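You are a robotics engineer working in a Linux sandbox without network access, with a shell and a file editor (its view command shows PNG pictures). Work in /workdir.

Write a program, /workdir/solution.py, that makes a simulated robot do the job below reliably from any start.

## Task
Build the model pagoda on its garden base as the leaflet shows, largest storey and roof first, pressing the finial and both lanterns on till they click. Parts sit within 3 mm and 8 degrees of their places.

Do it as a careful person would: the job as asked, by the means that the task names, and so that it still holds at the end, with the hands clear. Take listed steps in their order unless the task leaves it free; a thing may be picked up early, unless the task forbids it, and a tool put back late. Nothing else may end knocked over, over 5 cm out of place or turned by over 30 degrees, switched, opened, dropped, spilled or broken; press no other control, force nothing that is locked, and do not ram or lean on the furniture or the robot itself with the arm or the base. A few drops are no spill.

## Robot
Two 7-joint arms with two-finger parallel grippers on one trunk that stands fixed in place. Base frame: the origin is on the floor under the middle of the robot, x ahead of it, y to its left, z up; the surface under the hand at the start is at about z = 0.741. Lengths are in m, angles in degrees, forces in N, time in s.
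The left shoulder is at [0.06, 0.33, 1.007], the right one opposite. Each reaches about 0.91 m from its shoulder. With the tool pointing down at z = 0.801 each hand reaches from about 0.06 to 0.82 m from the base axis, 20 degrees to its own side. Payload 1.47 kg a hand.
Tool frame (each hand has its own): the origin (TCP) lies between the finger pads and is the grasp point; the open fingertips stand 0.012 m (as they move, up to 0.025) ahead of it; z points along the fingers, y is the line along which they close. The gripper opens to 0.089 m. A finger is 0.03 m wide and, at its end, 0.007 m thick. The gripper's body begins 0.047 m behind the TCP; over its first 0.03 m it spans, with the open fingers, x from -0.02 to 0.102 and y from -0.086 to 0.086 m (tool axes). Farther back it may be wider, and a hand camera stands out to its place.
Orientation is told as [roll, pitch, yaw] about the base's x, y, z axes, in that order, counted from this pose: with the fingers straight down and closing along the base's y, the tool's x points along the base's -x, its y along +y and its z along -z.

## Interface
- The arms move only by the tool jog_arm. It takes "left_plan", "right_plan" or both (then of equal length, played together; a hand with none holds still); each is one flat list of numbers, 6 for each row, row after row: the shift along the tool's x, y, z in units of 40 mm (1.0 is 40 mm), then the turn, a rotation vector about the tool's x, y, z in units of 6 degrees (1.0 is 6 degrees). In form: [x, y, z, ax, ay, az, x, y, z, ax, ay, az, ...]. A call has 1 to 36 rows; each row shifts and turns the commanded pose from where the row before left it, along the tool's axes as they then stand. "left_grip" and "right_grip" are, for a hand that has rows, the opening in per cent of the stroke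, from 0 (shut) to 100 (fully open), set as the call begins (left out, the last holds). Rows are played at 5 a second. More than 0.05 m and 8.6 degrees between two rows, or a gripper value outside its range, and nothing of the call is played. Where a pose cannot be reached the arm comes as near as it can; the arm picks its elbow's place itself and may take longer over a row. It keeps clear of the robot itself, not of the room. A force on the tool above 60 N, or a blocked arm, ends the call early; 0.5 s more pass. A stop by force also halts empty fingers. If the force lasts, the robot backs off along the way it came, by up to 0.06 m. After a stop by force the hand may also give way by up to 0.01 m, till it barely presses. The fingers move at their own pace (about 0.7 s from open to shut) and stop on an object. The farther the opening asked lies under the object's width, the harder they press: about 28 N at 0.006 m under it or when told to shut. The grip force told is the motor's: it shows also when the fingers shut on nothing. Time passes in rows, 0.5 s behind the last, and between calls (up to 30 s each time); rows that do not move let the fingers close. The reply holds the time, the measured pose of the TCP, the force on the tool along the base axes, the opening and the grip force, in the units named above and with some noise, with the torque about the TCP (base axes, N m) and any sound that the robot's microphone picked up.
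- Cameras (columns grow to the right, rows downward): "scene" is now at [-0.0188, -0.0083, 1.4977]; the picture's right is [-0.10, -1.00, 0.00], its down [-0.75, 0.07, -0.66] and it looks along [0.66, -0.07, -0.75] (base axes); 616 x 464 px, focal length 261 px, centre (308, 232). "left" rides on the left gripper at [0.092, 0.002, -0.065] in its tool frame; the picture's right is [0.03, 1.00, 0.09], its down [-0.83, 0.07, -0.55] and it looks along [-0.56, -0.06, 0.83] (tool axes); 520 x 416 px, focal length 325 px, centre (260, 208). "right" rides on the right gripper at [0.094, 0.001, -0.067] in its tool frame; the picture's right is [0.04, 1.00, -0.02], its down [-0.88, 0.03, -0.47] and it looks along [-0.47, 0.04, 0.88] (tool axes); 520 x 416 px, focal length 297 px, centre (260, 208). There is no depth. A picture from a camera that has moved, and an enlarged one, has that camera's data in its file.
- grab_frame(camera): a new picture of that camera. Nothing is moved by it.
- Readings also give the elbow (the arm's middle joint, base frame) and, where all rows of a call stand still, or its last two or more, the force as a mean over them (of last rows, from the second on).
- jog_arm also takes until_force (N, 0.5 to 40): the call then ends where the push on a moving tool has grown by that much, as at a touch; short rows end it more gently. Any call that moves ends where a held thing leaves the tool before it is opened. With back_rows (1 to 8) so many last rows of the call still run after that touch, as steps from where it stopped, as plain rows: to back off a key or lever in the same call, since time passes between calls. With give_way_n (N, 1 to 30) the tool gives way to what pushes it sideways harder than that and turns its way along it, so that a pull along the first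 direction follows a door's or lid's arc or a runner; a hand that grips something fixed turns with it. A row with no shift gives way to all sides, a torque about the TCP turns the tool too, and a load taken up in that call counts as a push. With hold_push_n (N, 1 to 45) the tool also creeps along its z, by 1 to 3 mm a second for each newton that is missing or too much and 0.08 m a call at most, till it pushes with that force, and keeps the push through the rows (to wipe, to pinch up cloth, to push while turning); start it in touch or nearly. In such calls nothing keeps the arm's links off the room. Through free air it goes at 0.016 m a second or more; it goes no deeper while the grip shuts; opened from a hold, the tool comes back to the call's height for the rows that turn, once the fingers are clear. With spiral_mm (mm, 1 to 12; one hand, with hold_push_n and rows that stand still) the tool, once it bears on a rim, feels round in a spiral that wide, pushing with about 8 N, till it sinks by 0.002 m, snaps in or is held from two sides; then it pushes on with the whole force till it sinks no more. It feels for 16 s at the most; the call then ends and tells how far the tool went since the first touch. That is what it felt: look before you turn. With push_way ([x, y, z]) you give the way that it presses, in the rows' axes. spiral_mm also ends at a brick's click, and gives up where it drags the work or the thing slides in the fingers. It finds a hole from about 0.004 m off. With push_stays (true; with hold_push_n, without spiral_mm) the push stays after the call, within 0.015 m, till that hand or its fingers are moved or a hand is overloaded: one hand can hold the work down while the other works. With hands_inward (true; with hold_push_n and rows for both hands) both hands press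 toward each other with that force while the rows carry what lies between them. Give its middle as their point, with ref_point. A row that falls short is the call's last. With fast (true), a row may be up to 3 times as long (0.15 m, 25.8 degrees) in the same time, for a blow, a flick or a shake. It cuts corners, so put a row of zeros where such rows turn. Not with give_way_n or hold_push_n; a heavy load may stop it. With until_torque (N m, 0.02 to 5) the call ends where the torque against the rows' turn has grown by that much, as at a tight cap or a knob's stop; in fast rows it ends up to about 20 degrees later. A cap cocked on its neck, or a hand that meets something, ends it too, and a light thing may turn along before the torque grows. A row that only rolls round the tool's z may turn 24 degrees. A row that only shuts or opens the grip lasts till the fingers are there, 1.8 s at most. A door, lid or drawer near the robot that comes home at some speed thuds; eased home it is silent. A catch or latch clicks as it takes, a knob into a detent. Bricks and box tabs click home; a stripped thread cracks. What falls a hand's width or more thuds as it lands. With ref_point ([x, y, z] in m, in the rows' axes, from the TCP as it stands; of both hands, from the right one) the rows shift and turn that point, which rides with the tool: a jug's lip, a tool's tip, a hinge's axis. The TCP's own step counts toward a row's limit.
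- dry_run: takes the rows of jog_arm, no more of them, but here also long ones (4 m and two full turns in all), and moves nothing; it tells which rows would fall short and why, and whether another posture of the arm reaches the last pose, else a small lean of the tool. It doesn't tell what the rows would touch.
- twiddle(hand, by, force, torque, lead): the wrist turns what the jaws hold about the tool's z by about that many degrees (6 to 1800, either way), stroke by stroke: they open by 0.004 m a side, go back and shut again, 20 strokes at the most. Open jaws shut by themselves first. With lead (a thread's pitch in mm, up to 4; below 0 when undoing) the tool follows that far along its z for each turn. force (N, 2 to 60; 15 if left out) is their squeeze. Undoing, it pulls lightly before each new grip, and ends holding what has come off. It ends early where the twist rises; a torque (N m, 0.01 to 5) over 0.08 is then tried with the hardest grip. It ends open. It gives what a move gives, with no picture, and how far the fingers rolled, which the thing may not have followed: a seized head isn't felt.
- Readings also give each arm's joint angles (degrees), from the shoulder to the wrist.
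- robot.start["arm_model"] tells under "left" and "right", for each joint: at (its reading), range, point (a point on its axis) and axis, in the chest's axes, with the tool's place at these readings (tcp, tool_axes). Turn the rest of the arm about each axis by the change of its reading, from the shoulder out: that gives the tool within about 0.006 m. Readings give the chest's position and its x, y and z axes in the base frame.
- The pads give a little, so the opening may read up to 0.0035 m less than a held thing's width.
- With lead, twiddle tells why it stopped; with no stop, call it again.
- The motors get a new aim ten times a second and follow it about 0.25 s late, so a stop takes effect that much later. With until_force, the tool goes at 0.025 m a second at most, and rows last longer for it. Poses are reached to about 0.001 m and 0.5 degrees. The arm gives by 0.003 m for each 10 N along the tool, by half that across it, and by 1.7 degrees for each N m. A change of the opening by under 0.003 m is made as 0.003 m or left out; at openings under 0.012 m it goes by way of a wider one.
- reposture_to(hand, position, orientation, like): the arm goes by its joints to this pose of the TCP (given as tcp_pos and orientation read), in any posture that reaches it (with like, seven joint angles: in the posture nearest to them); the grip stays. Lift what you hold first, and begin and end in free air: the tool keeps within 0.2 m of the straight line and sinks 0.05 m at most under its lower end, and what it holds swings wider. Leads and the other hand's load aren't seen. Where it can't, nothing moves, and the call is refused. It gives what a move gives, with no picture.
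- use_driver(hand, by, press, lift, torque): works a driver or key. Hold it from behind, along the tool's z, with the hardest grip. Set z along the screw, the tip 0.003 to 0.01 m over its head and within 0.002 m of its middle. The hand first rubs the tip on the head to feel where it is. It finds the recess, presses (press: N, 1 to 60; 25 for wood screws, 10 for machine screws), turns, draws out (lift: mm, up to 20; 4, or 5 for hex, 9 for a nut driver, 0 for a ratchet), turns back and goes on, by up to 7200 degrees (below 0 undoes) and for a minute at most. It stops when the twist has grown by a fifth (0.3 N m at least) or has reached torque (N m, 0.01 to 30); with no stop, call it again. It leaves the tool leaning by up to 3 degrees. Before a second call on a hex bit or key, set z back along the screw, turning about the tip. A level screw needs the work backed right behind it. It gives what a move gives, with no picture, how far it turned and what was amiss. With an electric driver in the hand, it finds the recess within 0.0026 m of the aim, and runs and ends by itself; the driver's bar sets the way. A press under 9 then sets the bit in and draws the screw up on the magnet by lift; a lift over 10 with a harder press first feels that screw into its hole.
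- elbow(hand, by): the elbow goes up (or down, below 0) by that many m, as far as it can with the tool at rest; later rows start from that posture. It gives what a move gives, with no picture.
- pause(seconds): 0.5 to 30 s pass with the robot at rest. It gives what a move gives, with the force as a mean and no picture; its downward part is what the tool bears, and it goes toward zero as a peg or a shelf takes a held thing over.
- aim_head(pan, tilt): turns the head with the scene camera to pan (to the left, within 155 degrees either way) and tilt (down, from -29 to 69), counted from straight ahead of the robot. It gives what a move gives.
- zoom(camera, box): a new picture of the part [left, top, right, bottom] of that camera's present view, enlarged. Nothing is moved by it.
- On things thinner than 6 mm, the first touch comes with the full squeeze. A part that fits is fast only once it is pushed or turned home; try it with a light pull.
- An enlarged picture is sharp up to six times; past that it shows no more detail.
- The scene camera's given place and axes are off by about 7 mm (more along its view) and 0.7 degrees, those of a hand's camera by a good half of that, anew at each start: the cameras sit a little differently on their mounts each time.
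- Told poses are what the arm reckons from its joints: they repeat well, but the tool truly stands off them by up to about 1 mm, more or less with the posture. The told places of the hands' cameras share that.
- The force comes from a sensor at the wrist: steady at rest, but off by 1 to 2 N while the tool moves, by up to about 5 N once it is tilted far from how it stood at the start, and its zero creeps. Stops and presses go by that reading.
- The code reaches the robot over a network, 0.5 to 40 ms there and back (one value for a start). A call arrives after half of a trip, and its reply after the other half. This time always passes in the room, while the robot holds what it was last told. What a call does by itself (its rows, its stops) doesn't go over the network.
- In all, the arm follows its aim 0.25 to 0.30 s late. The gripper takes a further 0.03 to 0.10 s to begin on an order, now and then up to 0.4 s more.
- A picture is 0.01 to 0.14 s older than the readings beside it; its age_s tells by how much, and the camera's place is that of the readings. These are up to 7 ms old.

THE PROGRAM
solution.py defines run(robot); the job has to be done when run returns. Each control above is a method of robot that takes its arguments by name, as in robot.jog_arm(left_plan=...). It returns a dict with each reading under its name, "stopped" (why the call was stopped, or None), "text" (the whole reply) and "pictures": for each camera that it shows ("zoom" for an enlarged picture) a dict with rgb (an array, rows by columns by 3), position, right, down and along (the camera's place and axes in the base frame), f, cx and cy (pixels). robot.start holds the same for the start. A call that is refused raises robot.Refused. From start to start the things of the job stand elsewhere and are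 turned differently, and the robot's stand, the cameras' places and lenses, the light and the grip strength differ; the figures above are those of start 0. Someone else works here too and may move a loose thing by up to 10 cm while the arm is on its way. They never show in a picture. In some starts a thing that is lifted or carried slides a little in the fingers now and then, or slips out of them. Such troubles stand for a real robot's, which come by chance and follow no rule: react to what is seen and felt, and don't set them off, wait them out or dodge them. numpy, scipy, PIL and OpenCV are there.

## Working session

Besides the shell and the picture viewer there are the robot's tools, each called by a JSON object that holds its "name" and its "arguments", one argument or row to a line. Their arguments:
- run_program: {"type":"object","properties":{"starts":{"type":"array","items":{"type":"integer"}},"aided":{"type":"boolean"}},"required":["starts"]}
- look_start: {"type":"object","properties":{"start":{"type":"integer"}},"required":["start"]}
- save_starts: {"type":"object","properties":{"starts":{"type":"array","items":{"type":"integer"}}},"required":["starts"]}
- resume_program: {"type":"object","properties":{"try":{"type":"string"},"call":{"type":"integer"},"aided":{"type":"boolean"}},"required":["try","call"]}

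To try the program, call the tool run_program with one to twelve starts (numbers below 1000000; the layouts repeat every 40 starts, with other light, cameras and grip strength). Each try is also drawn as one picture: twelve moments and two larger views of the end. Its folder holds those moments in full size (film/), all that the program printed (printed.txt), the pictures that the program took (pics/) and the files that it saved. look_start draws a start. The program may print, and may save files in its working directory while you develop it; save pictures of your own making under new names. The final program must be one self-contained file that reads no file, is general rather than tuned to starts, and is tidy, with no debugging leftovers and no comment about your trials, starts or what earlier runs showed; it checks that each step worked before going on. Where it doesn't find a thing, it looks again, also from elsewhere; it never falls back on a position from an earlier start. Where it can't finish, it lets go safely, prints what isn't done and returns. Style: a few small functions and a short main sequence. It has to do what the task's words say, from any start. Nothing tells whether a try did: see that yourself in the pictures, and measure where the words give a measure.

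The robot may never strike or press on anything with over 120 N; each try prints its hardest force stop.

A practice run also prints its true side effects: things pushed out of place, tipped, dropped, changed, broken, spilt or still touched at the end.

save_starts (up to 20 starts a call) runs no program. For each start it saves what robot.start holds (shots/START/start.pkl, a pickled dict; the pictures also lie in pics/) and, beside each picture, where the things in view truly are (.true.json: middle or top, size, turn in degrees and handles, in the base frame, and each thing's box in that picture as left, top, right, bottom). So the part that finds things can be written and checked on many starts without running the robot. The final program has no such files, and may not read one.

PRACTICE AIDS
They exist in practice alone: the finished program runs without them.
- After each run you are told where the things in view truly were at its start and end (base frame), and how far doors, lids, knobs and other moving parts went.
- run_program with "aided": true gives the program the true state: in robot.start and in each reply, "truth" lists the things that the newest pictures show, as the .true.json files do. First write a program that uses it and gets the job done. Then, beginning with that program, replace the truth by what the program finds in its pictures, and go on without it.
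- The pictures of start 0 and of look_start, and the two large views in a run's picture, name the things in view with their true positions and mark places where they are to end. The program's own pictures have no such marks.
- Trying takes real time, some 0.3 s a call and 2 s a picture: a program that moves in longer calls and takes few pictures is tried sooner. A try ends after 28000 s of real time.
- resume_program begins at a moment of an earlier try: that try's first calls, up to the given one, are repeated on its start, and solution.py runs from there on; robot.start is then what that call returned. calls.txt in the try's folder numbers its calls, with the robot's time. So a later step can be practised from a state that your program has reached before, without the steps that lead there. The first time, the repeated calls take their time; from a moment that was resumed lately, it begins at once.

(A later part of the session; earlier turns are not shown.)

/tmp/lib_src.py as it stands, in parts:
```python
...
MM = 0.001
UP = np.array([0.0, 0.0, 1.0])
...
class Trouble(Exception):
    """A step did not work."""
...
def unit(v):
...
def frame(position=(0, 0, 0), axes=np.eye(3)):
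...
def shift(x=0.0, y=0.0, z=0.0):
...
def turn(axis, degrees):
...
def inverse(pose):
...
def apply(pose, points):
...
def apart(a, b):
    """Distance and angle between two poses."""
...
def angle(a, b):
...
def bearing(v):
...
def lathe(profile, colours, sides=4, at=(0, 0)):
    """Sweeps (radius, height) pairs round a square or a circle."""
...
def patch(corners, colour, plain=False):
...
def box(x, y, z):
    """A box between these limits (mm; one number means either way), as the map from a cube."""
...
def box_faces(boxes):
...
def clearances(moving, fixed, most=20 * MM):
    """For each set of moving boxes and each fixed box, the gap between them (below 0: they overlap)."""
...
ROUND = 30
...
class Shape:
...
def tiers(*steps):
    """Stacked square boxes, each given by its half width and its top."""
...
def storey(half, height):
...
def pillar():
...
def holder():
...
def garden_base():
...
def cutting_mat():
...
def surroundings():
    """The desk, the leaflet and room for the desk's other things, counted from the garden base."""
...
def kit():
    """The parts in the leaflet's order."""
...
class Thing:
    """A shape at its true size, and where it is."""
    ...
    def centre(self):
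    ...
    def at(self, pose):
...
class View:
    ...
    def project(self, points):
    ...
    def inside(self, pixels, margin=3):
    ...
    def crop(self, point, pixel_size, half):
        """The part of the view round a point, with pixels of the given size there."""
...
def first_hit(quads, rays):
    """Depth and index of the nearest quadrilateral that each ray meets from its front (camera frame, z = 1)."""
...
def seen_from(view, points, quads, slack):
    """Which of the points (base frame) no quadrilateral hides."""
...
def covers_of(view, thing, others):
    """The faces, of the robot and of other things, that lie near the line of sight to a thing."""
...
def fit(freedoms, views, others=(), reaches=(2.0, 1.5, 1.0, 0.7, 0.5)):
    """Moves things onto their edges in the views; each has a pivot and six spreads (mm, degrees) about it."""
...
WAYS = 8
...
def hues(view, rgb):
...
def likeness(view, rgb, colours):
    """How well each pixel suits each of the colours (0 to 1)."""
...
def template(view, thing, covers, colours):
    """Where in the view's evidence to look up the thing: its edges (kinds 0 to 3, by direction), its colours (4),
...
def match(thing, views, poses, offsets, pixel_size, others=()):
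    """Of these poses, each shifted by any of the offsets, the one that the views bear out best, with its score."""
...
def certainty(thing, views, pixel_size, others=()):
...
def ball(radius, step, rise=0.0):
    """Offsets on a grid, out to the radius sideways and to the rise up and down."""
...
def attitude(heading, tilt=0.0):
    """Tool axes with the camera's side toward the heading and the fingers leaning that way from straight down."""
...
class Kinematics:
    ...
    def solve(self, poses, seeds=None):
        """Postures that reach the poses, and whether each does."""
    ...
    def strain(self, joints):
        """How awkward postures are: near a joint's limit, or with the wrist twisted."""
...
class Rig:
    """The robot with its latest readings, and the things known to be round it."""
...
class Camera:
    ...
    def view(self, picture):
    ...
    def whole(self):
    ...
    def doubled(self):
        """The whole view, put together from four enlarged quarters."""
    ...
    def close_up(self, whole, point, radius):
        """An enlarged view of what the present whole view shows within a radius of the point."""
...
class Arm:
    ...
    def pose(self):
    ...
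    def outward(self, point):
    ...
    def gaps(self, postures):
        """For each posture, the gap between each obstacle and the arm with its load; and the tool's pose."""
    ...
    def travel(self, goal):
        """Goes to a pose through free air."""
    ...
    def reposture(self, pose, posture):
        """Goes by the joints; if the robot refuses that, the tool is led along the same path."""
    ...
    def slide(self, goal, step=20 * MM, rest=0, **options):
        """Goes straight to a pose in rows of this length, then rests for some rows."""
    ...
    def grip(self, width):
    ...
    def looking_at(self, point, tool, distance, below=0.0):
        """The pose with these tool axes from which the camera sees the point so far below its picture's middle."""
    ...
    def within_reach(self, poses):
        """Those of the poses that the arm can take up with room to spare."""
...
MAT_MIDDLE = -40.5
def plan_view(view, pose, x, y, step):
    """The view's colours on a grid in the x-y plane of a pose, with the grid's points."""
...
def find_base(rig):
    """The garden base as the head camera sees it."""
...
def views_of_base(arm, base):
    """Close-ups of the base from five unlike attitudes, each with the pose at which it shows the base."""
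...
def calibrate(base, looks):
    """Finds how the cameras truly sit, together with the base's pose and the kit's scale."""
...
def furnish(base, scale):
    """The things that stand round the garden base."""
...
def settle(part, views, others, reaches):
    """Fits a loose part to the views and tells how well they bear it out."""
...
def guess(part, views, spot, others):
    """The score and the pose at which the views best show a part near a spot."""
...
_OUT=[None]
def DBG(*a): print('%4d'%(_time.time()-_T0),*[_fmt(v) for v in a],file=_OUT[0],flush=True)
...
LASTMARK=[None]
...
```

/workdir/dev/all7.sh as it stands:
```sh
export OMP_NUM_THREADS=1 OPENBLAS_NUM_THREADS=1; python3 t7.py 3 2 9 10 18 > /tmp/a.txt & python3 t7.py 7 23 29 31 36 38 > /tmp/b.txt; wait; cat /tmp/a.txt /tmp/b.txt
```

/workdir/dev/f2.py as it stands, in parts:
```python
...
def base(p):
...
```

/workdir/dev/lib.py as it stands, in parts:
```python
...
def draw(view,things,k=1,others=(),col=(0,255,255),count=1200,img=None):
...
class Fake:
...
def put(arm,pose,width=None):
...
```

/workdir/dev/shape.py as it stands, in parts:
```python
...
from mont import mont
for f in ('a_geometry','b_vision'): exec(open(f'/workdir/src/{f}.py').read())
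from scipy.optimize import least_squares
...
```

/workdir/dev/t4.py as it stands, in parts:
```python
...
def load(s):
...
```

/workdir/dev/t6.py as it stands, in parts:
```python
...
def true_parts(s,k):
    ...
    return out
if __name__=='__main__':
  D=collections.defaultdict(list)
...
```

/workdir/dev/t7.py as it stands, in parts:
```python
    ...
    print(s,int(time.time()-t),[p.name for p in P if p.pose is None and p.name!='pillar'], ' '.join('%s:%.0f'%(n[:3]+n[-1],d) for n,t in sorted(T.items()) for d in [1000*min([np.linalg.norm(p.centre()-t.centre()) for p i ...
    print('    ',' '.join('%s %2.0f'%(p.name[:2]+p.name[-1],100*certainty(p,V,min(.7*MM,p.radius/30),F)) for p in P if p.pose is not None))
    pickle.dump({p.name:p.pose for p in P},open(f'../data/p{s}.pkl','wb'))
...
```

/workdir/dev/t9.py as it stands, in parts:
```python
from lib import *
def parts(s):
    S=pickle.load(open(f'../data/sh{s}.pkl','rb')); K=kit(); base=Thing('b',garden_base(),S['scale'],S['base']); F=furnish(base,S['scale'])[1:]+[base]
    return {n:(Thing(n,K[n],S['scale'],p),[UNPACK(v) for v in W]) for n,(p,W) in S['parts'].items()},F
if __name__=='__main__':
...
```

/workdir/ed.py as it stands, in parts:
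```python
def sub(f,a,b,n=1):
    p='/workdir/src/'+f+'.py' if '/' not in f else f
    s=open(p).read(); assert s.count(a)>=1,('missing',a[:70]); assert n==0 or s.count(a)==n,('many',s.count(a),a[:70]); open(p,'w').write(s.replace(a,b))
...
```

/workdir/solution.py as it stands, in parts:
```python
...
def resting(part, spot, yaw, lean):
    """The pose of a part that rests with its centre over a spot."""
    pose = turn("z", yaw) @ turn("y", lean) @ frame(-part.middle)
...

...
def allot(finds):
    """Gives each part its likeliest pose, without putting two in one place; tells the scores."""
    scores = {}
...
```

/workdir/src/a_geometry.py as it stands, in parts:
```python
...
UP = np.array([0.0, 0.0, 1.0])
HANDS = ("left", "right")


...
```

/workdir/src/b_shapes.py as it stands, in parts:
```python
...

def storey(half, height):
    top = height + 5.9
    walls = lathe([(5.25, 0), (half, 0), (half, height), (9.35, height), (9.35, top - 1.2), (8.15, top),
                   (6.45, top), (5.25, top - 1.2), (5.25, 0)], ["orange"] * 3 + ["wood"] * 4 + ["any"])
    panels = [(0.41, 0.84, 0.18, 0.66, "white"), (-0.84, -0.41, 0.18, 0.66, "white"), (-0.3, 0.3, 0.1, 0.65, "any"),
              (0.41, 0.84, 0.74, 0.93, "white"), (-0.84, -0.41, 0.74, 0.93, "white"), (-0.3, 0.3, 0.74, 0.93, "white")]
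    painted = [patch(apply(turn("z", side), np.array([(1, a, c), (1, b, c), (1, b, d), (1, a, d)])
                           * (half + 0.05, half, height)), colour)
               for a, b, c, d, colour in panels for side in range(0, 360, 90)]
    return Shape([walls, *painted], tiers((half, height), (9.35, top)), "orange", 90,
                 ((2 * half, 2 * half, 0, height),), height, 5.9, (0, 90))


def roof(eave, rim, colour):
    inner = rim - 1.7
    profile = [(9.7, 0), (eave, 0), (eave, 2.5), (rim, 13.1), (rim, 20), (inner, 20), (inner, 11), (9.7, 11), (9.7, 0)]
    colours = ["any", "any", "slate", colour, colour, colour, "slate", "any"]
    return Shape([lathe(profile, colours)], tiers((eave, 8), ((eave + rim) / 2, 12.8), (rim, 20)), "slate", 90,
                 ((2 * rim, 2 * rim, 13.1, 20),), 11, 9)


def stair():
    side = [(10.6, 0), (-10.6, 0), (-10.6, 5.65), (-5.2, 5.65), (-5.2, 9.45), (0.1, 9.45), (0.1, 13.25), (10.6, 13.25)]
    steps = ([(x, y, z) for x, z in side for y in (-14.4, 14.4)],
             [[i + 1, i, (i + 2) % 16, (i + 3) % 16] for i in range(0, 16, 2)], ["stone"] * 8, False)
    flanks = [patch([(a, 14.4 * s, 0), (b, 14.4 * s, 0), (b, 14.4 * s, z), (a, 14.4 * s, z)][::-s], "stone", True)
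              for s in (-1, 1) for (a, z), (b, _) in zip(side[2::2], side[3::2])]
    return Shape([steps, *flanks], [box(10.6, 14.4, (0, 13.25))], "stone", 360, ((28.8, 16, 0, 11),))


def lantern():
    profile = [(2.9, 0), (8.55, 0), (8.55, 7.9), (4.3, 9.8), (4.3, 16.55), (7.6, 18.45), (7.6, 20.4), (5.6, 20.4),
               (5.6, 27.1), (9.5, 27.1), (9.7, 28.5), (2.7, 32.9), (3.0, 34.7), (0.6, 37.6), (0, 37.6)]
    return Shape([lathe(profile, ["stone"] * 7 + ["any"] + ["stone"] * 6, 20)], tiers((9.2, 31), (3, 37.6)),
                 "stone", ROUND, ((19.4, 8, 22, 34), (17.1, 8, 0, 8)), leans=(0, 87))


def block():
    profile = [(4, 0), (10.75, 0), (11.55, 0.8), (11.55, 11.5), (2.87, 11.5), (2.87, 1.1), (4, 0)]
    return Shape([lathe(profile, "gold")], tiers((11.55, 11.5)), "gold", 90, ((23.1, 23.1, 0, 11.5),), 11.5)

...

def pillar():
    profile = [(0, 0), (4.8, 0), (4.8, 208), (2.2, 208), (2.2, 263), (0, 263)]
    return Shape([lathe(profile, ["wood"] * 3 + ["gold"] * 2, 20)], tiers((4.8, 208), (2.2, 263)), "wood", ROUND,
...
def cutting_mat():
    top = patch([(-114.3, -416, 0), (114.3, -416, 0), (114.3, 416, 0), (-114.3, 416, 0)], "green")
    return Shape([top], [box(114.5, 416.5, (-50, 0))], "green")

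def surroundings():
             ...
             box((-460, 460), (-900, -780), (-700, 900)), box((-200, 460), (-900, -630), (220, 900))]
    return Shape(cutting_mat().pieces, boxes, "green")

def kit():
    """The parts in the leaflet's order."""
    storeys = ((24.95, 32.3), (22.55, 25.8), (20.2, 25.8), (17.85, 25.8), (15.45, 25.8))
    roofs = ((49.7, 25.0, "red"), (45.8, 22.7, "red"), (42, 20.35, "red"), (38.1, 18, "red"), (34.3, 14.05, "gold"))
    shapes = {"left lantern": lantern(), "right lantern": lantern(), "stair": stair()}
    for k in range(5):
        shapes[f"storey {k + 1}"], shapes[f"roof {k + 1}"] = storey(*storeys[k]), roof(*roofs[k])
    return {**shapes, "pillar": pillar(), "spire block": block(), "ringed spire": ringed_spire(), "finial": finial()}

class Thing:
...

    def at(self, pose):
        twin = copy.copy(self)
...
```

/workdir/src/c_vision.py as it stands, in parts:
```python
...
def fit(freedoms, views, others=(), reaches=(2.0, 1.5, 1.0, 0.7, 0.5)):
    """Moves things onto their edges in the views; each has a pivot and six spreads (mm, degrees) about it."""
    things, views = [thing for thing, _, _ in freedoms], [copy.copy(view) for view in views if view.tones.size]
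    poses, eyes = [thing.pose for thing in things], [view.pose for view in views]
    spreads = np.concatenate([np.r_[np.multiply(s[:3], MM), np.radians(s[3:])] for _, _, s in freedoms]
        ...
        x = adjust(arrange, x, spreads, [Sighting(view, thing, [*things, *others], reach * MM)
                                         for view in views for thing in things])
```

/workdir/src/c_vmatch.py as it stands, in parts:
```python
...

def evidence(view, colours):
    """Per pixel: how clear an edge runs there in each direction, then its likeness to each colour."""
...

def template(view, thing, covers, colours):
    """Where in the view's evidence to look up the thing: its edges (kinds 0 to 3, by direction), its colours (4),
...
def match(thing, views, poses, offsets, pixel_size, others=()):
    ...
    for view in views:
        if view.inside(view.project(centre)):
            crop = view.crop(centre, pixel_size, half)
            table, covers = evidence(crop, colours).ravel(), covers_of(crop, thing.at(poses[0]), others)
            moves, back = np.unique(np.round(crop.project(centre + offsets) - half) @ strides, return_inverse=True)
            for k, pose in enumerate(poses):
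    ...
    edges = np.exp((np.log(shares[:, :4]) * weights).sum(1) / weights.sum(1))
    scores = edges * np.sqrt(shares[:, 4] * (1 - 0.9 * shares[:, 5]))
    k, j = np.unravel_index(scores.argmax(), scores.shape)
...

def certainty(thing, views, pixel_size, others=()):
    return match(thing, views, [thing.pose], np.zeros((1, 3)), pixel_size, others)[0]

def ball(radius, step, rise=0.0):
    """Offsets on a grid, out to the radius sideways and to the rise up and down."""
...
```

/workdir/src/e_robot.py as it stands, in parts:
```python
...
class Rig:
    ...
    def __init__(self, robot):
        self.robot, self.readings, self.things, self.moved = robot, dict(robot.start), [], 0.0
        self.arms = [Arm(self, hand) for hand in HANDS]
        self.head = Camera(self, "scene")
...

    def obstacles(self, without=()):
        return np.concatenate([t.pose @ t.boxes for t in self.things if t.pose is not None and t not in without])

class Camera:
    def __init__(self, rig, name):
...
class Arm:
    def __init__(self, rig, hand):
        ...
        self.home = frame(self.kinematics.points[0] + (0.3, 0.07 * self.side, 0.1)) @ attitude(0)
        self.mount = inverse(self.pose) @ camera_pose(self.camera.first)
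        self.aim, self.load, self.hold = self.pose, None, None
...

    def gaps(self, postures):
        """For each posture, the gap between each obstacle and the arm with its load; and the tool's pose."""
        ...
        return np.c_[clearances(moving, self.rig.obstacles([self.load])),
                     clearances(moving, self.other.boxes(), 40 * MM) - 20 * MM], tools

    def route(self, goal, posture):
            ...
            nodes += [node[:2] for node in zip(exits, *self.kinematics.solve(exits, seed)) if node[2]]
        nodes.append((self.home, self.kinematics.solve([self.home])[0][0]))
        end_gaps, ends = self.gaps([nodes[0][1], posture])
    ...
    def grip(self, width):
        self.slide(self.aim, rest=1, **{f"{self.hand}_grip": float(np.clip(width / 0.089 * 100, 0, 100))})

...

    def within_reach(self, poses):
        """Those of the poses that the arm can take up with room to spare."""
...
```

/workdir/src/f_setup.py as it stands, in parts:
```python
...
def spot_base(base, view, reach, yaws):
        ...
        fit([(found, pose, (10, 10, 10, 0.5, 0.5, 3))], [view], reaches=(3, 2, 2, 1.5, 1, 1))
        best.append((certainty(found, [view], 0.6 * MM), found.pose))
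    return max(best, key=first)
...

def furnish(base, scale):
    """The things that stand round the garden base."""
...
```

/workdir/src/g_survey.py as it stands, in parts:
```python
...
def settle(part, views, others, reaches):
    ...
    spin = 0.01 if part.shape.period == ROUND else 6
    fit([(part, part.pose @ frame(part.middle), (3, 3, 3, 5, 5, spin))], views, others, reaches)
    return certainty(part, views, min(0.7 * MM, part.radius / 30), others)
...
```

```bash
cd /workdir && cat > /tmp/e.py <<'EOF'
import sys; sys.path.insert(0,'/workdir')
from ed import *
between('b_shapes','def storey(','def pillar(','''def storey(half, height):
    top = height + 5.85
    walls = lathe([(5.25, 0), (half - 0.8, 0), (half, 0.8), (half, height), (9.35, height), (9.35, top - 1.2),
                   (8.15, top), (6.45, top), (5.25, top - 1.2), (5.25, 0)], ["orange"] * 4 + ["wood"] * 4 + ["any"])
    columns, rows = ((-0.843, -0.414), (-0.3, 0.3), (0.414, 0.843)), ((0.752, 0.928), (0.194, 0.667), (0.119, 0.66))
    panels = [(*columns[k], *rows[0], "white") for k in range(3)] + [(*columns[k], *rows[1], "white") for k in (0, 2)]
    painted = [patch(apply(turn("z", side), np.array([(1, a, c), (1, b, c), (1, b, d), (1, a, d)])
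                           * (half + 0.08, half, height)), colour)
               for a, b, c, d, colour in panels + [(*columns[1], *rows[2], "any")] for side in range(0, 360, 90)]
    return Shape([walls, *painted], tiers((half, height), (9.35, top)), "orange", 90,
                 ((2 * half, 2 * half, 0, height),), height, 5.9, (0, 90))


def roof(eave, held, colour):
    rim, inner = held + 3.5, held + 0.45
    profile = [(9.7, 0), (eave - 0.3, 0), (eave, 3.2), (rim, 13.65), (rim, 20.15), (inner + 1.2, 20.15), (inner, 18.9),
               (inner, 11.5), (9.7, 11.5), (9.7, 0)]
    colours = ["any", "any", "slate"] + [colour] * 4 + ["slate", "any"]
    return Shape([lathe(profile, colours)], tiers((eave, 8.5), ((eave + rim) / 2, 13.3), (rim, 20.15)), "slate", 90,
                 ((2 * rim, 2 * rim, 13.6, 20.15),), 11.5, 8.65)


def stair():
    side = [(10.56, 0.8), (-10.56, 0.8), (-10.56, 5.7), (-5.25, 5.7), (-5.25, 9.6), (0, 9.6), (0, 13.4), (10.56, 13.4)]
    steps = ([(x, y, z) for x, z in side for y in (-14.4, 14.4)],
             [[i + 1, i, (i + 2) % 16, (i + 3) % 16] for i in range(0, 16, 2)], ["stone"] * 8, False)
    flanks = [patch([(a, 14.4 * s, 0), (b, 14.4 * s, 0), (b, 14.4 * s, z), (a, 14.4 * s, z)][::-s], "stone", True)
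              for s in (-1, 1) for (a, z), (b, _) in zip(side[2::2], side[3::2])]
    return Shape([steps, *flanks], [box(10.6, 14.4, (0, 13.4))], "stone", 360, ((28.8, 16, 0, 11),))


def lantern():
    profile = [(3.1, 0), (8.65, 0), (8.65, 7.7), (4.3, 9.6), (4.3, 16.3), (7.7, 18.25), (7.7, 20.2), (5.8, 20.2),
               (5.8, 26.85), (10.1, 26.85), (10.1, 28.35), (2.9, 32.65), (2.9, 34.55), (0.55, 37.5), (0, 37.5)]
    return Shape([lathe(profile, ["stone"] * 7 + ["any"] + ["stone"] * 6, 20)], tiers((9.2, 31), (3, 37.5)),
                 "stone", ROUND, ((20.2, 8, 22, 34), (17.3, 8, 0, 8)), leans=(0, 86))


def block():
    profile = [(4, 0), (10.75, 0), (11.52, 0.8), (11.52, 11.55), (2.8, 11.55), (2.8, 1.1), (4, 0)]
    return Shape([lathe(profile, "gold")], tiers((11.52, 11.55)), "gold", 90, ((23.05, 23, 0, 11.5),), 11.55)


def ringed_spire():
    profile = [(2.8, 0), (8.65, 0), (8.65, 1.9), (4.5, 5.75), (4.5, 8), (7.85, 8), (7.85, 9.45), (6.3, 34.9),
               (6.3, 36.3), (4.5, 36.3), (4.5, 38.4), (2.8, 38.4), (2.8, 0)]
    colours = ["gold"] * 5 + ["any", "gold", "any"] + ["gold"] * 3 + ["any"]
    return Shape([lathe(profile, colours, 20)], tiers((8.65, 5), (7.4, 38.4)), "gold", ROUND, ((14.4, 8, 8, 36),), 38.4,
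                 leans=(0, 94))


def finial():
    profile = [(2.8, 0), (6.7, 0), (6.7, 8.65), (3.85, 10.55), (6.5, 14.4), (5.75, 18.25), (3.2, 21.2), (0.6, 24), (0, 24)]
    return Shape([lathe(profile, "gold", 20)], tiers((6.7, 20), (4, 24)), "gold", ROUND, ((13.4, 8, 0, 8.65),),
                 leans=(0, 92))


''')
between('b_shapes','    storeys = (','    shapes = {','''    halves, heights = (24.96, 22.56, 20.16, 17.76, 15.36, 11.52), (32.64, 25.92, 25.92, 25.92, 25.92)
''')
sub('b_shapes','''        shapes[f"storey {k + 1}"], shapes[f"roof {k + 1}"] = storey(*storeys[k]), roof(*roofs[k])
''','''        shapes[f"storey {k + 1}"] = storey(halves[k], heights[k])
        shapes[f"roof {k + 1}"] = roof(49.9 - 3.84 * k, halves[k + 1], "red" if k < 4 else "gold")
''')
sub('c_vision','''                                         for view in views for thing in things])
''','''                                         for view in views for thing in things])
    return views
''')
sub('c_vision','''about it."""
    things, views''','''about it.
    The views may shift a little too, and are returned so."""
    things, views''')
sub('g_survey','    fit([(part, part.pose @','    views = fit([(part, part.pose @')
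sub('c_vmatch','0.9 * shares[:, 5])','0.95 * shares[:, 5] ** 2)')
sub('/workdir/dev/t7.py',"100*certainty(p,V,min(.7*MM,p.radius/30),F)","100*settle(p,V,F,(1,1))")
EOF
python3 /tmp/e.py; cd dev; bash all7.sh
```

```text
3 38 [] 
     len 45 rin 41 str 48 st1 51 ro1 46 st2 52 ro2 53 st3 45 ro3 52 st4 46 ro4 48 st5 45 ro5 40 spk 44 rie 36 fil 33
2 32 [] finl:5 roo5:5
     len 42 rin 36 str 51 st1 50 ro1 52 st2 48 ro2 47 st3 59 ro3 53 st4 43 ro4 47 st5 42 ro5 44 spk 46 rie 46 fil 30
9 46 [] 
     len 54 rin 42 str 55 st1 49 ro1 52 st2 54 ro2 38 st3 48 ro3 49 st4 41 ro4 52 st5 46 ro5 45 spk 48 rie 37 fil 26
10 31 [] 
     len 51 rin 44 str 54 st1 55 ro1 47 st2 45 ro2 45 st3 51 ro3 42 st4 43 ro4 38 st5 46 ro5 45 spk 48 rie 37 fil 44
18 50 [] roo3:4
     len 50 rin 37 str 50 st1 44 ro1 50 st2 37 ro2 51 st3 41 ro3 43 st4 45 ro4 50 st5 45 ro5 52 spk 50 rie 43 fil 38
7 45 [] 
     len 51 rin 40 str 52 st1 49 ro1 50 st2 46 ro2 50 st3 42 ro3 48 st4 42 ro4 50 st5 43 ro5 41 spk 55 rie 46 fil 31
23 56 [] star:3 sto2:6
     len 51 rin 36 str 39 st1 46 ro1 46 st2 38 ro2 49 st3 47 ro3 47 st4 37 ro4 32 st5 50 ro5 47 spk 47 rie 44 fil 40
29 42 ['ringed spire'] rine:9000
     len 50 rin 40 str 51 st1 44 ro1 54 st2 56 ro2 48 st3 56 ro3 50 st4 42 ro4 49 st5 47 ro5 44 spk 46 fil 38
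31 33 [] rign:4
     len 47 rin 30 str 48 st1 44 ro1 46 st2 43 ro2 48 st3 57 ro3 48 st4 45 ro4 45 st5 51 ro5 47 spk 51 rie 42 fil 34
36 30 [] roo3:5 roo5:7 star:3
     len 43 rin 42 str 49 st1 53 ro1 52 st2 45 ro2 46 st3 48 ro3 42 st4 47 ro4 44 st5 51 ro5 49 spk 50 rie 37 fil 42
38 50 ['ringed spire'] rine:9000 roo5:4 sto4:4
     len 50 rin 43 str 47 st1 49 ro1 52 st2 54 ro2 51 st3 46 ro3 44 st4 41 ro4 48 st5 47 ro5 35 spk 50 fil 40
```

```bash
cd /workdir/dev && for s in 38 29; do echo $s; grep -v 'roof\|storey\|stair\|lantern' /tmp/seek$s.txt | sed 's/ *[0-9]*   seek //; s/ 7[0-9.]*\] / /' | cut -c1-100|head -6; done; cat > t8.py <<'EOF'
from t4 import *
from t9 import parts
S=load(38); V=S['views'][-4:]; D,F=parts(38); p,W=D['ringed spire']
sc,p.pose=guess(p,W,np.array([.427,-.099,F[-1].pose[2,3]]),F); DBG(sc,LASTMARK[0],p.pose)
sc=settle(p,V,F,(2,1,1)); DBG(sc,LASTMARK[0],p.pose)
for z in (.5,.7,1,1.3,1.6): DBG(z,certainty(p,V,z*MM,F),LASTMARK[0],certainty(p,W,z*MM,F),LASTMARK[0])
mont([draw(v.crop(p.centre(),.7*MM,45),[p],4) for v in V if v.inside(v.project(p.centre()))],'../pics/m.png',4,1)
EOF
rm ../pics/m.png; python3 t8.py
```

```text
38
[626.62 -397.61 [finial <619.9 -391.3 753.2 y139.8 t91.0>] [0.15 0.19 0.41]
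[586.34 -177.75 [spire block <589.9 -177.1 747.1 y61.0 t0.5>] [0.53 0.22 0.25]
[436.82 -97.24 [ringed spire <444.4 -98.1 744.3 y-174.3 t86.8>] [0.18 0.23 0.21]
[424.85 -98.01 [ringed spire <444.4 -98.0 744.3 y-174.2 t86.6>] [0.22 0.23 0.20]
[412.87 -98.79 [ringed spire <443.6 -97.7 747.5 y10.2 t93.5>] [0.19 0.25 0.18]
[727.63 -379.04 [spire block <741.2 -384.9 746.8 y1.9 t5.2>] [0.15 0.15 0.14]
29
[573.59 -114.63 [spire block <579.6 -115.2 739.1 y48.3 t3.0>] [0.47 0.23 0.26]
[651.95 -337.14 [finial <655.4 -336.4 746.2 y-0.0 t92.9>] [0.17 0.16 0.38]
[462.50 -264.82 [ringed spire <480.0 -268.0 738.4 y-2.6 t90.5>] [0.22 0.24 0.21]
[450.54 -267.05 [ringed spire <480.0 -268.0 738.3 y-2.5 t90.5>] [0.21 0.24 0.21]
[474.50 -264.59 [spire block <468.3 -263.8 730.8 y-1.9 t3.7>] [0.23 0.22 0.21]
[735.38 -307.51 [spire block <726.5 -311.7 732.4 y0.5 t1.4>] [0.19 0.16 0.14]
   1 0.312 [0.38 0.81 0.41] <445.5 -97.6 747.0 y-3.0 t92.0>
   1 0.241 [0.32 0.64 0.35] <445.3 -97.7 747.4 y-4.3 t91.8>
   1 0.500 0.258 [0.34 0.65 0.36] 0.310 [0.38 0.80 0.41]
   1 0.700 0.263 [0.34 0.67 0.36] 0.299 [0.36 0.80 0.41]
   1 1 0.260 [0.34 0.68 0.36] 0.284 [0.34 0.82 0.42]
   1 1.300 0.249 [0.32 0.68 0.37] 0.269 [0.32 0.83 0.42]
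   1 1.600 0.238 [0.31 0.67 0.35] 0.272 [0.32 0.84 0.41]
```

View /workdir/pics/m.png

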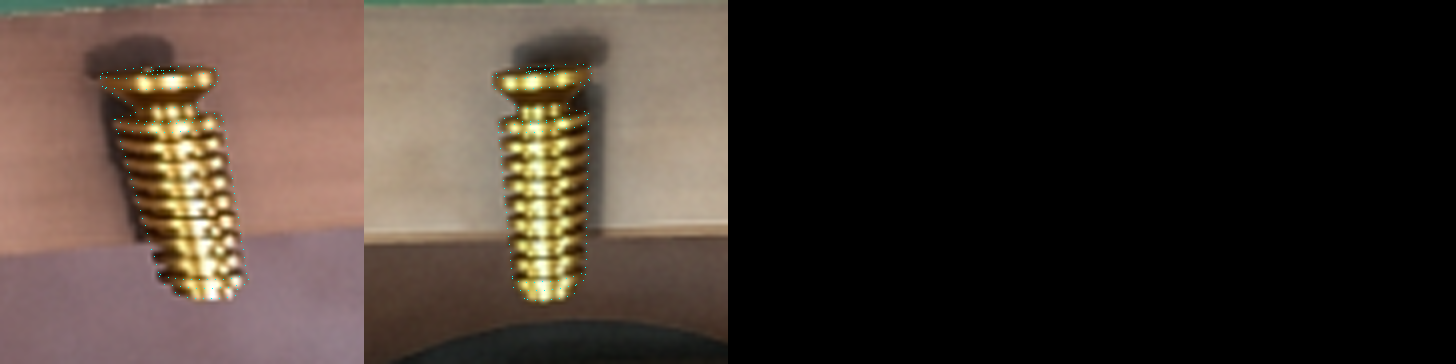

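```bash
cd /workdir && cat > /tmp/e.py <<'EOF'
import sys; sys.path.insert(0,'/workdir')
from ed import *
between('c_vmatch','def evidence(','def template(','''def edge_strengths(image):
    """Per pixel: how clear an edge runs there in each direction (0 to 1)."""
    dx, dy = (np.atleast_3d(cv2.Sobel(image, -1, k, 1 - k, scale=1 / 8)) for k in (1, 0))
    xx, xy, yy = ((a * b).sum(2, keepdims=True) for a, b in ((dx, dx), (dx, dy), (dy, dy)))
    cos, sin = (f(np.arange(WAYS, dtype=np.float32) * np.pi / WAYS) for f in (np.cos, np.sin))
    slope = xx * cos ** 2 + 2 * xy * cos * sin + yy * sin ** 2
    return slope / (slope + 14 + 10 * (xx + yy - slope))


def evidence(view, colours, main):
    """Per pixel: edges, of the picture or of its patches of the main colour; then the likeness to each colour."""
    tints = likeness(view, view.rgb, colours)
    patches = cv2.morphologyEx(tints[..., colours.index(main)], cv2.MORPH_CLOSE, np.ones((5, 5)))
    edges = np.maximum(edge_strengths(view.tones), edge_strengths(cv2.GaussianBlur(patches ** 2 * 45, (0, 0), 1.0)))
    return np.concatenate([edges, tints], 2)


''')
sub('c_vmatch','''            table, covers = evidence(crop, colours).ravel(), covers_of(crop, thing.at(poses[0]), others)
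''','''            table = evidence(crop, colours, thing.shape.colour).ravel()
            covers = covers_of(crop, thing.at(poses[0]), others)
''')
EOF
python3 /tmp/e.py; cd dev; python3 t8.py | head -3; bash all7.sh
```

```text
   1 0.394 [0.49 0.75 0.40] <445.5 -97.6 747.0 y11.9 t92.0>
   1 0.337 [0.45 0.63 0.35] <445.3 -97.7 747.4 y12.7 t91.7>
   1 0.500 0.340 [0.46 0.62 0.35] 0.371 [0.47 0.74 0.40]
3 30 [] roo4:3
     len 52 rin 50 str 43 st1 54 ro1 53 st2 56 ro2 61 st3 48 ro3 57 st4 50 ro4 45 st5 48 ro5 45 spk 46 rie 38 fil 40
2 28 [] finl:5 roo5:5
     len 49 rin 47 str 54 st1 51 ro1 60 st2 49 ro2 54 st3 64 ro3 61 st4 47 ro4 52 st5 45 ro5 47 spk 51 rie 55 fil 32
9 30 [] 
     len 60 rin 52 str 57 st1 52 ro1 43 st2 59 ro2 45 st3 53 ro3 56 st4 47 ro4 59 st5 51 ro5 49 spk 52 rie 42 fil 28
10 29 [] 
     len 55 rin 53 str 56 st1 56 ro1 57 st2 46 ro2 53 st3 53 ro3 50 st4 46 ro4 43 st5 49 ro5 49 spk 50 rie 39 fil 47
18 40 [] roo3:4
     len 56 rin 44 str 53 st1 48 ro1 58 st2 40 ro2 57 st3 43 ro3 51 st4 49 ro4 57 st5 50 ro5 57 spk 51 rie 48 fil 44
7 26 [] roo3:6
     len 55 rin 48 str 54 st1 51 ro1 59 st2 50 ro2 60 st3 43 ro3 46 st4 45 ro4 53 st5 46 ro5 47 spk 56 rie 48 fil 35
23 50 [] star:3 sto2:6
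     len 57 rin 46 str 39 st1 49 ro1 52 st2 40 ro2 59 st3 50 ro3 56 st4 40 ro4 54 st5 53 ro5 52 spk 51 rie 50 fil 45
29 31 ['ringed spire'] rine:9000
     len 56 rin 51 str 54 st1 48 ro1 62 st2 60 ro2 56 st3 62 ro3 58 st4 45 ro4 57 st5 51 ro5 51 spk 51 fil 42
31 37 [] rign:3
     len 54 rin 32 str 56 st1 48 ro1 55 st2 46 ro2 55 st3 60 ro3 57 st4 52 ro4 50 st5 55 ro5 48 spk 54 rie 46 fil 36
36 35 [] roo2:5 roo3:5 roo4:3 roo5:7
     len 54 rin 51 str 48 st1 55 ro1 65 st2 50 ro2 46 st3 51 ro3 45 st4 53 ro4 51 st5 56 ro5 52 spk 52 rie 39 fil 47
38 32 [] roo2:4
     len 56 rin 53 str 54 st1 51 ro1 56 st2 57 ro2 51 st3 49 ro3 52 st4 49 ro4 54 st5 52 ro5 52 spk 53 rie 32 fil 44Traceback (most recent call last):
  File "/workdir/dev/t8.py", line 6, in <module>
    for z in (.5,.7,1,1.3,1.6): DBG(z,certainty(p,V,z*MM,F),LASTMARK[0],certainty(p,W,z*MM,F),LASTMARK[0])
                                ~~~^^^^^^^^^^^^^^^^^^^^^^^^^^^^^^^^^^^^^^^^^^^^^^^^^^^^^^^^^^^^^^^^^^^^^^^
  File "/tmp/lib_src.py", line 1150, in DBG
    def DBG(*a): print('%4d'%(_time.time()-_T0),*[_fmt(v) for v in a],file=_OUT[0],flush=True)
                 ~~~~~^^^^^^^^^^^^^^^^^^^^^^^^^^^^^^^^^^^^^^^^^^^^^^^^^^^^^^^^^^^^^^^^^^^^^^^^
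BrokenPipeError: [Errno 32] Broken pipe
Exception ignored on flushing sys.stdout:
BrokenPipeError: [Errno 32] Broken pipe
```

```bash
cd /workdir && cp -r src bak/src_1 && cat > src/g_survey.py <<'EOF'
# ---------------------------------------------------------------- finding the parts

FAINT, SURE = 0.26, 0.42      # scores of a match


def on_mat(mat, points):
    return (np.abs(apply(inverse(mat.pose), points))[..., :2] < mat.mesh.high[:2] - 5 * MM).all(-1)


def hint(rig, part, views, tried):
    """The spot over which the part's colour stands out most, leaving out what is known or was tried."""
    total, seen, step = 0, 0, 2 * MM
    for view in map(copy.copy, views):
        view.rgb = view.rgb.copy()
        for thing in rig.standing():
            cv2.fillConvexPoly(view.rgb, cv2.convexHull(np.int32(view.project(thing.points()).clip(-9999, 9999))), 0)
        rgb, points = plan_view(view, rig.base.pose @ shift(z=4 * MM), (-0.205, 0.1), (-0.64, 0.64), step)
        shown, tints = rgb.any(2), hues(view, rgb)[..., :2]
        desk = np.median(np.r_[tints[5:22][shown[5:22]], [(0.25, -0.27)]], 0)
        unlike_desk = 1 - np.exp(-((tints - desk) ** 2).sum(2) / 0.2 ** 2)
        total, seen = total + likeness(view, rgb, [part.shape.colour])[..., 0] * unlike_desk * shown, seen + shown
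    spread = 0.3 * min(part.radius, 0.05) / step
    near, along = (cv2.GaussianBlur(total / (seen + 0.5), (0, 0), k * spread, sigmaY=spread) for k in (1, 5))
    contrast = near - 0.9 * along
    for spot in tried:
        contrast[np.linalg.norm((points - spot)[..., :2], axis=2) < 0.8 * part.radius] = 0
    return points.reshape(-1, 3)[contrast.argmax()] - UP * 4 * MM


def resting(part, spot, yaw, lean):
    """The pose of a part that rests with its centre over a spot."""
    pose = turn("z", yaw) @ turn("y", lean) @ frame(-part.middle)
    return frame(spot - UP * apply(pose, part.mesh.points)[:, 2].min()) @ pose


def settle(rig, part, views, spreads=(3, 3, 3, 6, 6, 6), without=()):
    """Fits a part to the views and tells how well they bear it out."""
    others = [thing for thing in rig.things if thing not in without]
    views = fit([(part, frame(part.centre()), spreads)], views, others, (3, 3, 2, 1.5, 1, 0.7))
    return certainty(part, views, others)


def guess(rig, part, views, spot, without=()):
    """The score and the pose at which the views best show a part resting near a spot."""
    size, shape = min(part.radius / 22, 3 * MM), part.shape
    others, flat = [thing for thing in rig.things if thing not in without], ball(0.85 * part.radius, size)
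    offsets = np.concatenate([flat] + [flat[~on_mat(rig.mat, spot + flat)] - UP * drop * MM for drop in (3.5, 7)])
    rough, fine = [], []
    for lean in shape.leans:
        span = 360 if lean else 1 if shape.period == ROUND else shape.period
        for yaws in np.array_split(np.arange(0, span, 200 * size / part.radius), max(1, span // 90)):
            rough.append(match(part, views, [resting(part, spot, yaw, lean) for yaw in yaws], offsets, size, others))
    for rival in (part.at(pose) for score, pose in rough if score > 0.8 * max(rough, key=first)[0]):
        spreads = (3, 3, 0.5, 0.2, 0.2, 6) if on_mat(rig.mat, rival.centre()) else (3, 3, 2, 5, 5, 6)
        fine.append((settle(rig, rival, views, spreads, without), rival.pose))
    return max(fine, key=first)


def guess_upright_pillar(rig, part, views):
    """The score and the pose at which the views best show both edges of the pillar's shaft, standing up."""
    feet = rig.holder.pose[:3, 3] + ball(0.14, 1.5 * MM)
    points, total, count = feet[:, None] + np.linspace(40, 190, 10)[:, None] * UP * part.mm, 0, 4
    for view in views:
        table = cv2.dilate(edge_strengths(view.tones), np.ones((3, 3)))
        run = view.project(points + UP * MM) - view.project(points)
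        way = np.round(np.arctan2(run[..., 0], -run[..., 1]) / np.pi * WAYS).astype(int) % WAYS
        aside = unit(np.cross(UP, points - view.pose[:3, 3])) * part.mesh.high[0]
        pixels = np.round(view.project([points + aside, points - aside])).astype(int)
        inside, (u, v) = view.inside(pixels).all(0), np.moveaxis(pixels.clip(0, view.size - 1), -1, 0)
        total, count = total + (np.sqrt(table[v, u, way].prod(0)) * inside).sum(1), count + inside.sum(1)
    foot = feet[(total / count).argmax()]
    found = part.at(frame(foot - UP * 7 * MM * (not on_mat(rig.mat, foot))))
    return settle(rig, found, views, (2, 2, 1, 0.5, 0.5, 1)), found.pose


def allot(finds):
    """Gives each part its likeliest pose, without putting two in one place; tells the scores."""
    scores = {}
    for score, pose, part in sorted(finds, key=first, reverse=True):
        if part not in scores:
            part.pose = None
            if score > FAINT and all(np.linalg.norm(apply(pose, part.middle) - other.centre())
                                     > 0.35 * (part.radius + other.radius) for other in scores):
                part.pose, scores[part] = pose, score
    return list(scores.values())


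def search(rig, parts, views):
    """Looks for these parts in the views, colour by colour."""
    for colour in ("slate", "orange", "wood", "stone", "gold"):
        wanted, tried = [part for part in parts if part.shape.colour == colour], []
        finds = [(*guess_upright_pillar(rig, part, views), part) for part in wanted if colour == "wood"]
        DBG('  pillar', *finds[0][:2]) if finds else 0
        while sum(score > SURE for score in allot(finds)) < len(wanted) > len(tried) - 6:
            if colour == "wood" and wanted[0].pose is not None:
                break
            tried.append(hint(rig, wanted[-1], views, tried))
            finds += [(*guess(rig, part, views, tried[-1], wanted), part) for part in wanted]
            DBG('  seek', tried[-1] * 1000, *[(f[2].name, f[1]) for f in [max(finds[-len(wanted):], key=first)]], [f[0] for f in finds[-len(wanted):]])


def overview(arm, spots):
    """Views from high above spots of this arm's half of the mat."""
    mat, views = arm.rig.mat, []
    arm.other.travel(arm.other.home)
    for x, y in spots:
        spot = apply(mat.pose, (x, y * arm.side, 0))
        poses = [arm.looking_at(spot, attitude(bearing(mat.pose[:3, 0]), tilt), distance, -5)
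                 for distance in (0.38, 0.42, 0.46, 0.5) for tilt in (40, 50)]
        for pose in arm.within_reach(poses)[:1]:
            arm.travel(pose)
            arm.grip(OPEN)
            views.append(arm.camera.doubled())
    return views


def survey(rig):
    """Looks for the parts whose place is not known, and again from elsewhere while any is missing."""
    views = []
    for spots in (((0, 0.17), (0, 0.37)), ((-0.08, 0.07), (-0.07, 0.28)), ((0.04, 0.24), (0.02, 0.5))):
        if missing := [part for part in rig.parts if part.pose is None]:
            views += [view for arm in rig.arms for view in overview(arm, spots)]
            search(rig, missing, views)
            SNAP('survey', views[-4:], rig.parts, rig)
            DBG('survey', [part.name for part in missing], 'missing', [part.name for part in missing if part.pose is None])
EOF
cat > src/h_look.py <<'EOF'
# ---------------------------------------------------------------- looking closely

def vantage(arm, points, subjects, across=None, keep_off=()):
    """Takes the hand to where its camera sees the points clearly: from above, or across another line of sight."""
    centre = (points.min(0) + points.max(0)) / 2
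    poses = [arm.looking_at(centre, attitude(arm.outward(centre) + heading, tilt) @ turn("z", roll), distance, -8)
             for distance in (0.17, 0.23, 0.3) for heading in range(-60, 61, 30) for tilt in range(0, 101, 20)
             for roll in (0, -60, 60)]
    screens = box_faces(np.concatenate([arm.other.boxes()] + [thing.pose @ thing.boxes for thing in arm.rig.standing()
                                                              if thing not in subjects]))

    def worth(pose):
        eye = pose @ arm.mount
        sight, seen = centre - eye[:3, 3], apply(inverse(eye), points[::1 + len(points) // 60])
        clear = first_hit(apply(inverse(eye), screens), seen / seen[:, 2:])[0] > seen[:, 2] - 8 * MM
        slant = max(0, -unit(sight)[2]) ** 3 if across is None else min(np.sin(np.radians(angle(sight, across))), 0.94)
        return (clear.mean() + 0.02) * slant / (np.linalg.norm(sight) + 0.15 + 0.0004 * apart(pose, arm.pose)[1])

    for pose in sorted(arm.within_reach(poses, keep_off), key=worth, reverse=True)[:3]:
        with contextlib.suppress(Trouble):
            return arm.travel(pose)
    raise Trouble(f"the {arm.hand} camera cannot get a view of the {subjects[0].name}")


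def share_in_view(rig, thing, view):
    points = thing.points()
    return (view.inside(view.project(points)) & seen_from(view, points, covers_of(view, thing, rig.things), 5 * MM)).mean()


def check_neighbours(rig, part, views):
    """Forgets the place of any loose part near this one that the views should show there but do not."""
    for other in rig.loose():
        if other is not part and np.linalg.norm((other.centre() - part.centre())[:2]) < 0.17:
            showing = [view for view in views if share_in_view(rig, other, view) > 0.8]
            if showing and (score := settle(rig, other.at(other.pose), showing, (2, 2, 1, 1, 1, 4))) < 0.8 * FAINT:
                DBG('gone', other.name, score)
                SNAP('gone', showing, [other], rig)
                other.pose = None


def inspect(rig, part):
    """Finds just how a loose part lies, from two close views."""
    arm = min(rig.arms, key=lambda arm: np.linalg.norm(arm.home[:3, 3] - part.centre()))
    arm.other.travel(arm.other.home)
    wholes, views, (focus, radius) = [], [], part.handle()
    while len(views) < 2:
        points = part.points()
        vantage(arm, points[np.linalg.norm(points - focus, axis=1) < radius + MM], [part],
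                focus - views[0].pose[:3, 3] if views else None if radius == part.radius else part.pose[:3, 2])
        wholes.append(arm.camera.whole())
        views.append(arm.camera.close_up(wholes[-1], focus, radius + 15 * MM))
    views += wholes if radius < part.radius else []
    score = settle(rig, part, views)
    if radius == part.radius:
        rival, pose = guess(rig, part, views, np.r_[focus[:2], rig.mat.pose[2, 3]])
        if rival > score + 0.02:
            part.pose = pose
        score = settle(rig, part, views)
    DBG('inspect', part.name, score, part.pose)
    SNAP('inspect', views, [part], rig)
    check_neighbours(rig, part, wholes)
    if score < FAINT:
        part.pose = None
EOF
cat > /tmp/e.py <<'EOF'
import sys; sys.path.insert(0,'/workdir')
from ed import *
between('c_vmatch','def certainty','def ball','''def certainty(thing, views, others=()):
    return match(thing, views, [thing.pose], np.zeros((1, 3)), min(0.65 * MM, thing.radius / 30), others)[0]


''')
sub('c_vmatch','        if view.inside(view.project(centre)):','        if view.inside(view.project(apply(poses[0], thing.mesh.points))).mean() > 0.15:')
sub('f_setup','certainty(found, [view], 0.6 * MM)','certainty(found, [view])')
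between('f_setup','def furnish',None,'''def furnish(rig, pose, scale):
    """Notes the garden base, what stands round it, and its parts, whose places are not known yet."""
    rig.base = Thing("garden base", garden_base(), scale, pose)
    rig.mat = Thing("mat", cutting_mat(), scale, pose @ shift(MAT_MIDDLE * scale * MM))
    rig.holder = Thing("holder", holder(), scale, pose @ shift(36.3 * scale * MM, -387.8 * scale * MM))
    rig.parts = [Thing(name, shape, scale) for name, shape in kit().items()]
    rig.things = [Thing("desk", surroundings(), 1.0, pose), rig.mat, rig.holder, rig.base, *rig.parts]


def get_ready(rig):
    """Raises both hands, finds the garden base and trues the cameras on it."""
    for arm in rig.arms:
        arm.slide(shift(z=max(0, arm.home[2, 3] - arm.pose[2, 3])) @ arm.pose, 30 * MM)
    for arm in rig.arms:
        arm.reposture(arm.home, arm.home_posture)
    base, *looks = find_base(rig)
    furnish(rig, base.pose, 1.0)
    for arm in rig.arms:
        looks += views_of_base(arm, base)
        arm.travel(arm.home)
    scale = calibrate(base, looks)
    furnish(rig, base.pose, scale)
''')
sub('b_shapes','''    return Shape(cutting_mat().pieces, boxes, "green")''','''    return Shape([patch([(-200, -900, -7), (460, -900, -7), (460, 900, -7), (-200, 900, -7)], "any")], boxes)


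def unexplored():
    """Room for the loose parts while none has been found."""
    return np.array([box(200, 550, (0, 55)), box((-10, 90), (-440, -330), (0, 290))])''')
sub('b_shapes','''(-114.3, 416, 0)], "green")
    return Shape([top], [box(114.5, 416.5, (-50, 0))], "green")''','''(-114.3, 416, 0)], "any")
    return Shape([top], [box(114.5, 416.5, (-50, 0))])''')
sub('b_shapes','''    def at(self, pose):''','''    def top(self):
        return apply(self.pose, UP * self.mesh.high)

    def handle(self):
        """Centre and radius of the thing, or of its upper end if it is long."""
        return (self.centre(), self.radius) if self.radius < 0.1 else (self.top() - 0.035 * self.pose[:3, 2], 0.04)

    def at(self, pose):''')
sub('b_shapes','(4.8, 208), (2.2, 208)','(4.8, 205), (2.2, 205)')
sub('b_shapes','(4.8, 208)','(4.8, 205)')
sub('e_robot','''        self.robot, self.readings, self.things, self.moved = robot, dict(robot.start), [], 0.0
''','''        self.robot, self.readings, self.moved = robot, dict(robot.start), 0.0
        self.base = self.mat = self.holder = None
        self.things, self.parts, self.built = [], [], []
''')
between('e_robot','    def obstacles(','class Camera','''    def loose(self):
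        return [part for part in self.parts if part.pose is not None and part not in self.built]

    def standing(self):
        return [self.base, self.holder, *self.built, *self.loose()]

    def obstacles(self, without=()):
        boxes = [thing.pose @ thing.boxes for thing in self.things if thing.pose is not None and thing not in without]
        return np.concatenate(boxes if self.built or self.loose() else boxes + [self.base.pose @ unexplored()])


''')
sub('e_robot','''        self.mount = inverse''','''        self.home_posture = self.kinematics.solve([self.home])[0][0]
        self.mount = inverse''')
sub('e_robot','(self.home, self.kinematics.solve([self.home])[0][0])','(self.home, self.home_posture)')
between('e_robot','    def within_reach',None,'''    def within_reach(self, poses, keep_off=()):
        """Those of the poses that the arm can take up with room to spare."""
        postures, reached = self.kinematics.solve(poses)
        roomy = (self.gaps(postures, keep_off)[0].min(1) >= 15 * MM) & (self.kinematics.strain(postures) < 0.7)
        return [pose for pose, good in zip(poses, reached & roomy) if good]
''')
sub('e_robot','def gaps(self, postures):','def gaps(self, postures, keep_off=()):')
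sub('e_robot','clearances(moving, self.other.boxes(), 40','clearances(moving, np.array([*self.other.boxes(), *keep_off]), 40')
sub('e_robot','width / 0.089 * 100','width / OPEN * 100')
sub('a_geometry','HANDS = ("left", "right")','HANDS = ("left", "right")\nOPEN = 0.089')
EOF
python3 /tmp/e.py; cd dev; cat > t7.py <<'EOF'
from t6 import *
import lib
def scene(s):
    S=load(s); rig=Rig(Fake(s)); furnish(rig,S['base'],S['scale'])
    for a in rig.arms: put(a,a.home)
    return rig,S['views'][-4:],S
if __name__=='__main__':
  for s in map(int,sys.argv[1:]):
    rig,V,S=scene(s); T=true_parts(s,S['scale']); P=rig.parts
    lib._OUT[0]=open(f'/tmp/seek{s}.txt','w'); t=time.time(); search(rig,P,V)
    print(s,int(time.time()-t),[p.name for p in P if p.pose is None], ' '.join('%s:%.0f'%(n[:3]+n[-1],d) for n,t in sorted(T.items()) for d in [1000*min([np.linalg.norm(p.centre()-t.centre()) for p in P if p.pose is not None and p.name[-7:]==n[-7:]]+[9])] if d>3))
    pickle.dump({p.name:p.pose for p in P},open(f'../data/p{s}.pkl','wb'))
    print('    ',' '.join('%s %2.0f'%(p.name[:2]+p.name[-1],100*settle(rig,p,V,(.1,)*6)) for p in P if p.pose is not None))
    mont([draw(v,P,1,rig.things) for v in V],f'../pics/sv{s}.png',2,.9)
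EOF
bash all7.sh
```

```text
3 32 [] 
     len 50 rin 49 str 43 st1 53 ro1 53 st2 56 ro2 58 st3 52 ro3 59 st4 50 ro4 54 st5 48 ro5 48 pir 35 spk 47 rie 44 fil 39
2 23 [] roo5:4
     len 51 rin 47 str 54 st1 50 ro1 60 st2 50 ro2 54 st3 64 ro3 59 st4 48 ro4 51 st5 55 ro5 42 pir 32 spk 51 rie 55 fil 49
9 31 [] 
     len 58 rin 51 str 56 st1 52 ro1 63 st2 61 ro2 42 st3 50 ro3 57 st4 46 ro4 60 st5 50 ro5 47 pir 38 spk 50 rie 50 fil 38
10 31 [] 
     len 56 rin 53 str 56 st1 59 ro1 57 st2 46 ro2 54 st3 53 ro3 49 st4 47 ro4 46 st5 48 ro5 51 pir 35 spk 50 rie 44 fil 46
18 24 [] 
     len 56 rin 50 str 53 st1 50 ro1 56 st2 47 ro2 54 st3 46 ro3 51 st4 49 ro4 59 st5 56 ro5 59 pir 40 spk 51 rie 53 fil 45
7 22 [] 
     len 56 rin 50 str 55 st1 50 ro1 58 st2 55 ro2 57 st3 43 ro3 56 st4 47 ro4 53 st5 51 ro5 51 pir 49 spk 55 rie 54 fil 50
23 45 [] sto2:5
     len 58 rin 45 str 47 st1 51 ro1 58 st2 41 ro2 58 st3 52 ro3 56 st4 41 ro4 56 st5 55 ro5 52 pir 36 spk 50 rie 56 fil 46
29 32 [] 
     len 55 rin 52 str 54 st1 49 ro1 64 st2 59 ro2 58 st3 62 ro3 59 st4 47 ro4 56 st5 51 ro5 52 pir 37 spk 52 rie 36 fil 48
31 31 [] rign:4
     len 55 rin 37 str 56 st1 47 ro1 55 st2 47 ro2 55 st3 59 ro3 60 st4 52 ro4 50 st5 55 ro5 45 pir 30 spk 53 rie 55 fil 48
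36 24 [] pilr:10 roo2:4 roo5:4
     len 53 rin 49 str 51 st1 57 ro1 62 st2 50 ro2 49 st3 51 ro3 51 st4 50 ro4 49 st5 56 ro5 56 pir 29 spk 52 rie 47 fil 47
38 33 [] 
     len 54 rin 52 str 54 st1 52 ro1 56 st2 56 ro2 61 st3 47 ro3 52 st4 47 ro4 52 st5 53 ro5 50 pir 37 spk 55 rie 32 fil 46
```

```bash
cd /workdir/dev && grep pillar /tmp/seek36.txt; python3 -c "
from t7 import *
print([t for t in truth(36) if 'pillar' in t['name']])
im=cv2.imread('../pics/sv36.png'); cv2.imwrite('../pics/m.png',im[749:1250])"
```

```text
 162   pillar 0.291 <716.1 -417.0 746.6 y-0.1 t0.3>
[{'name': 'heart pillar', 'centre': [0.716, -0.417, 0.888], 'size': [0.01, 0.01, 0.267], 'yaw': -59.0, 'tilt': 0, 'foot_top_z': [0.754, 1.021]}]
```

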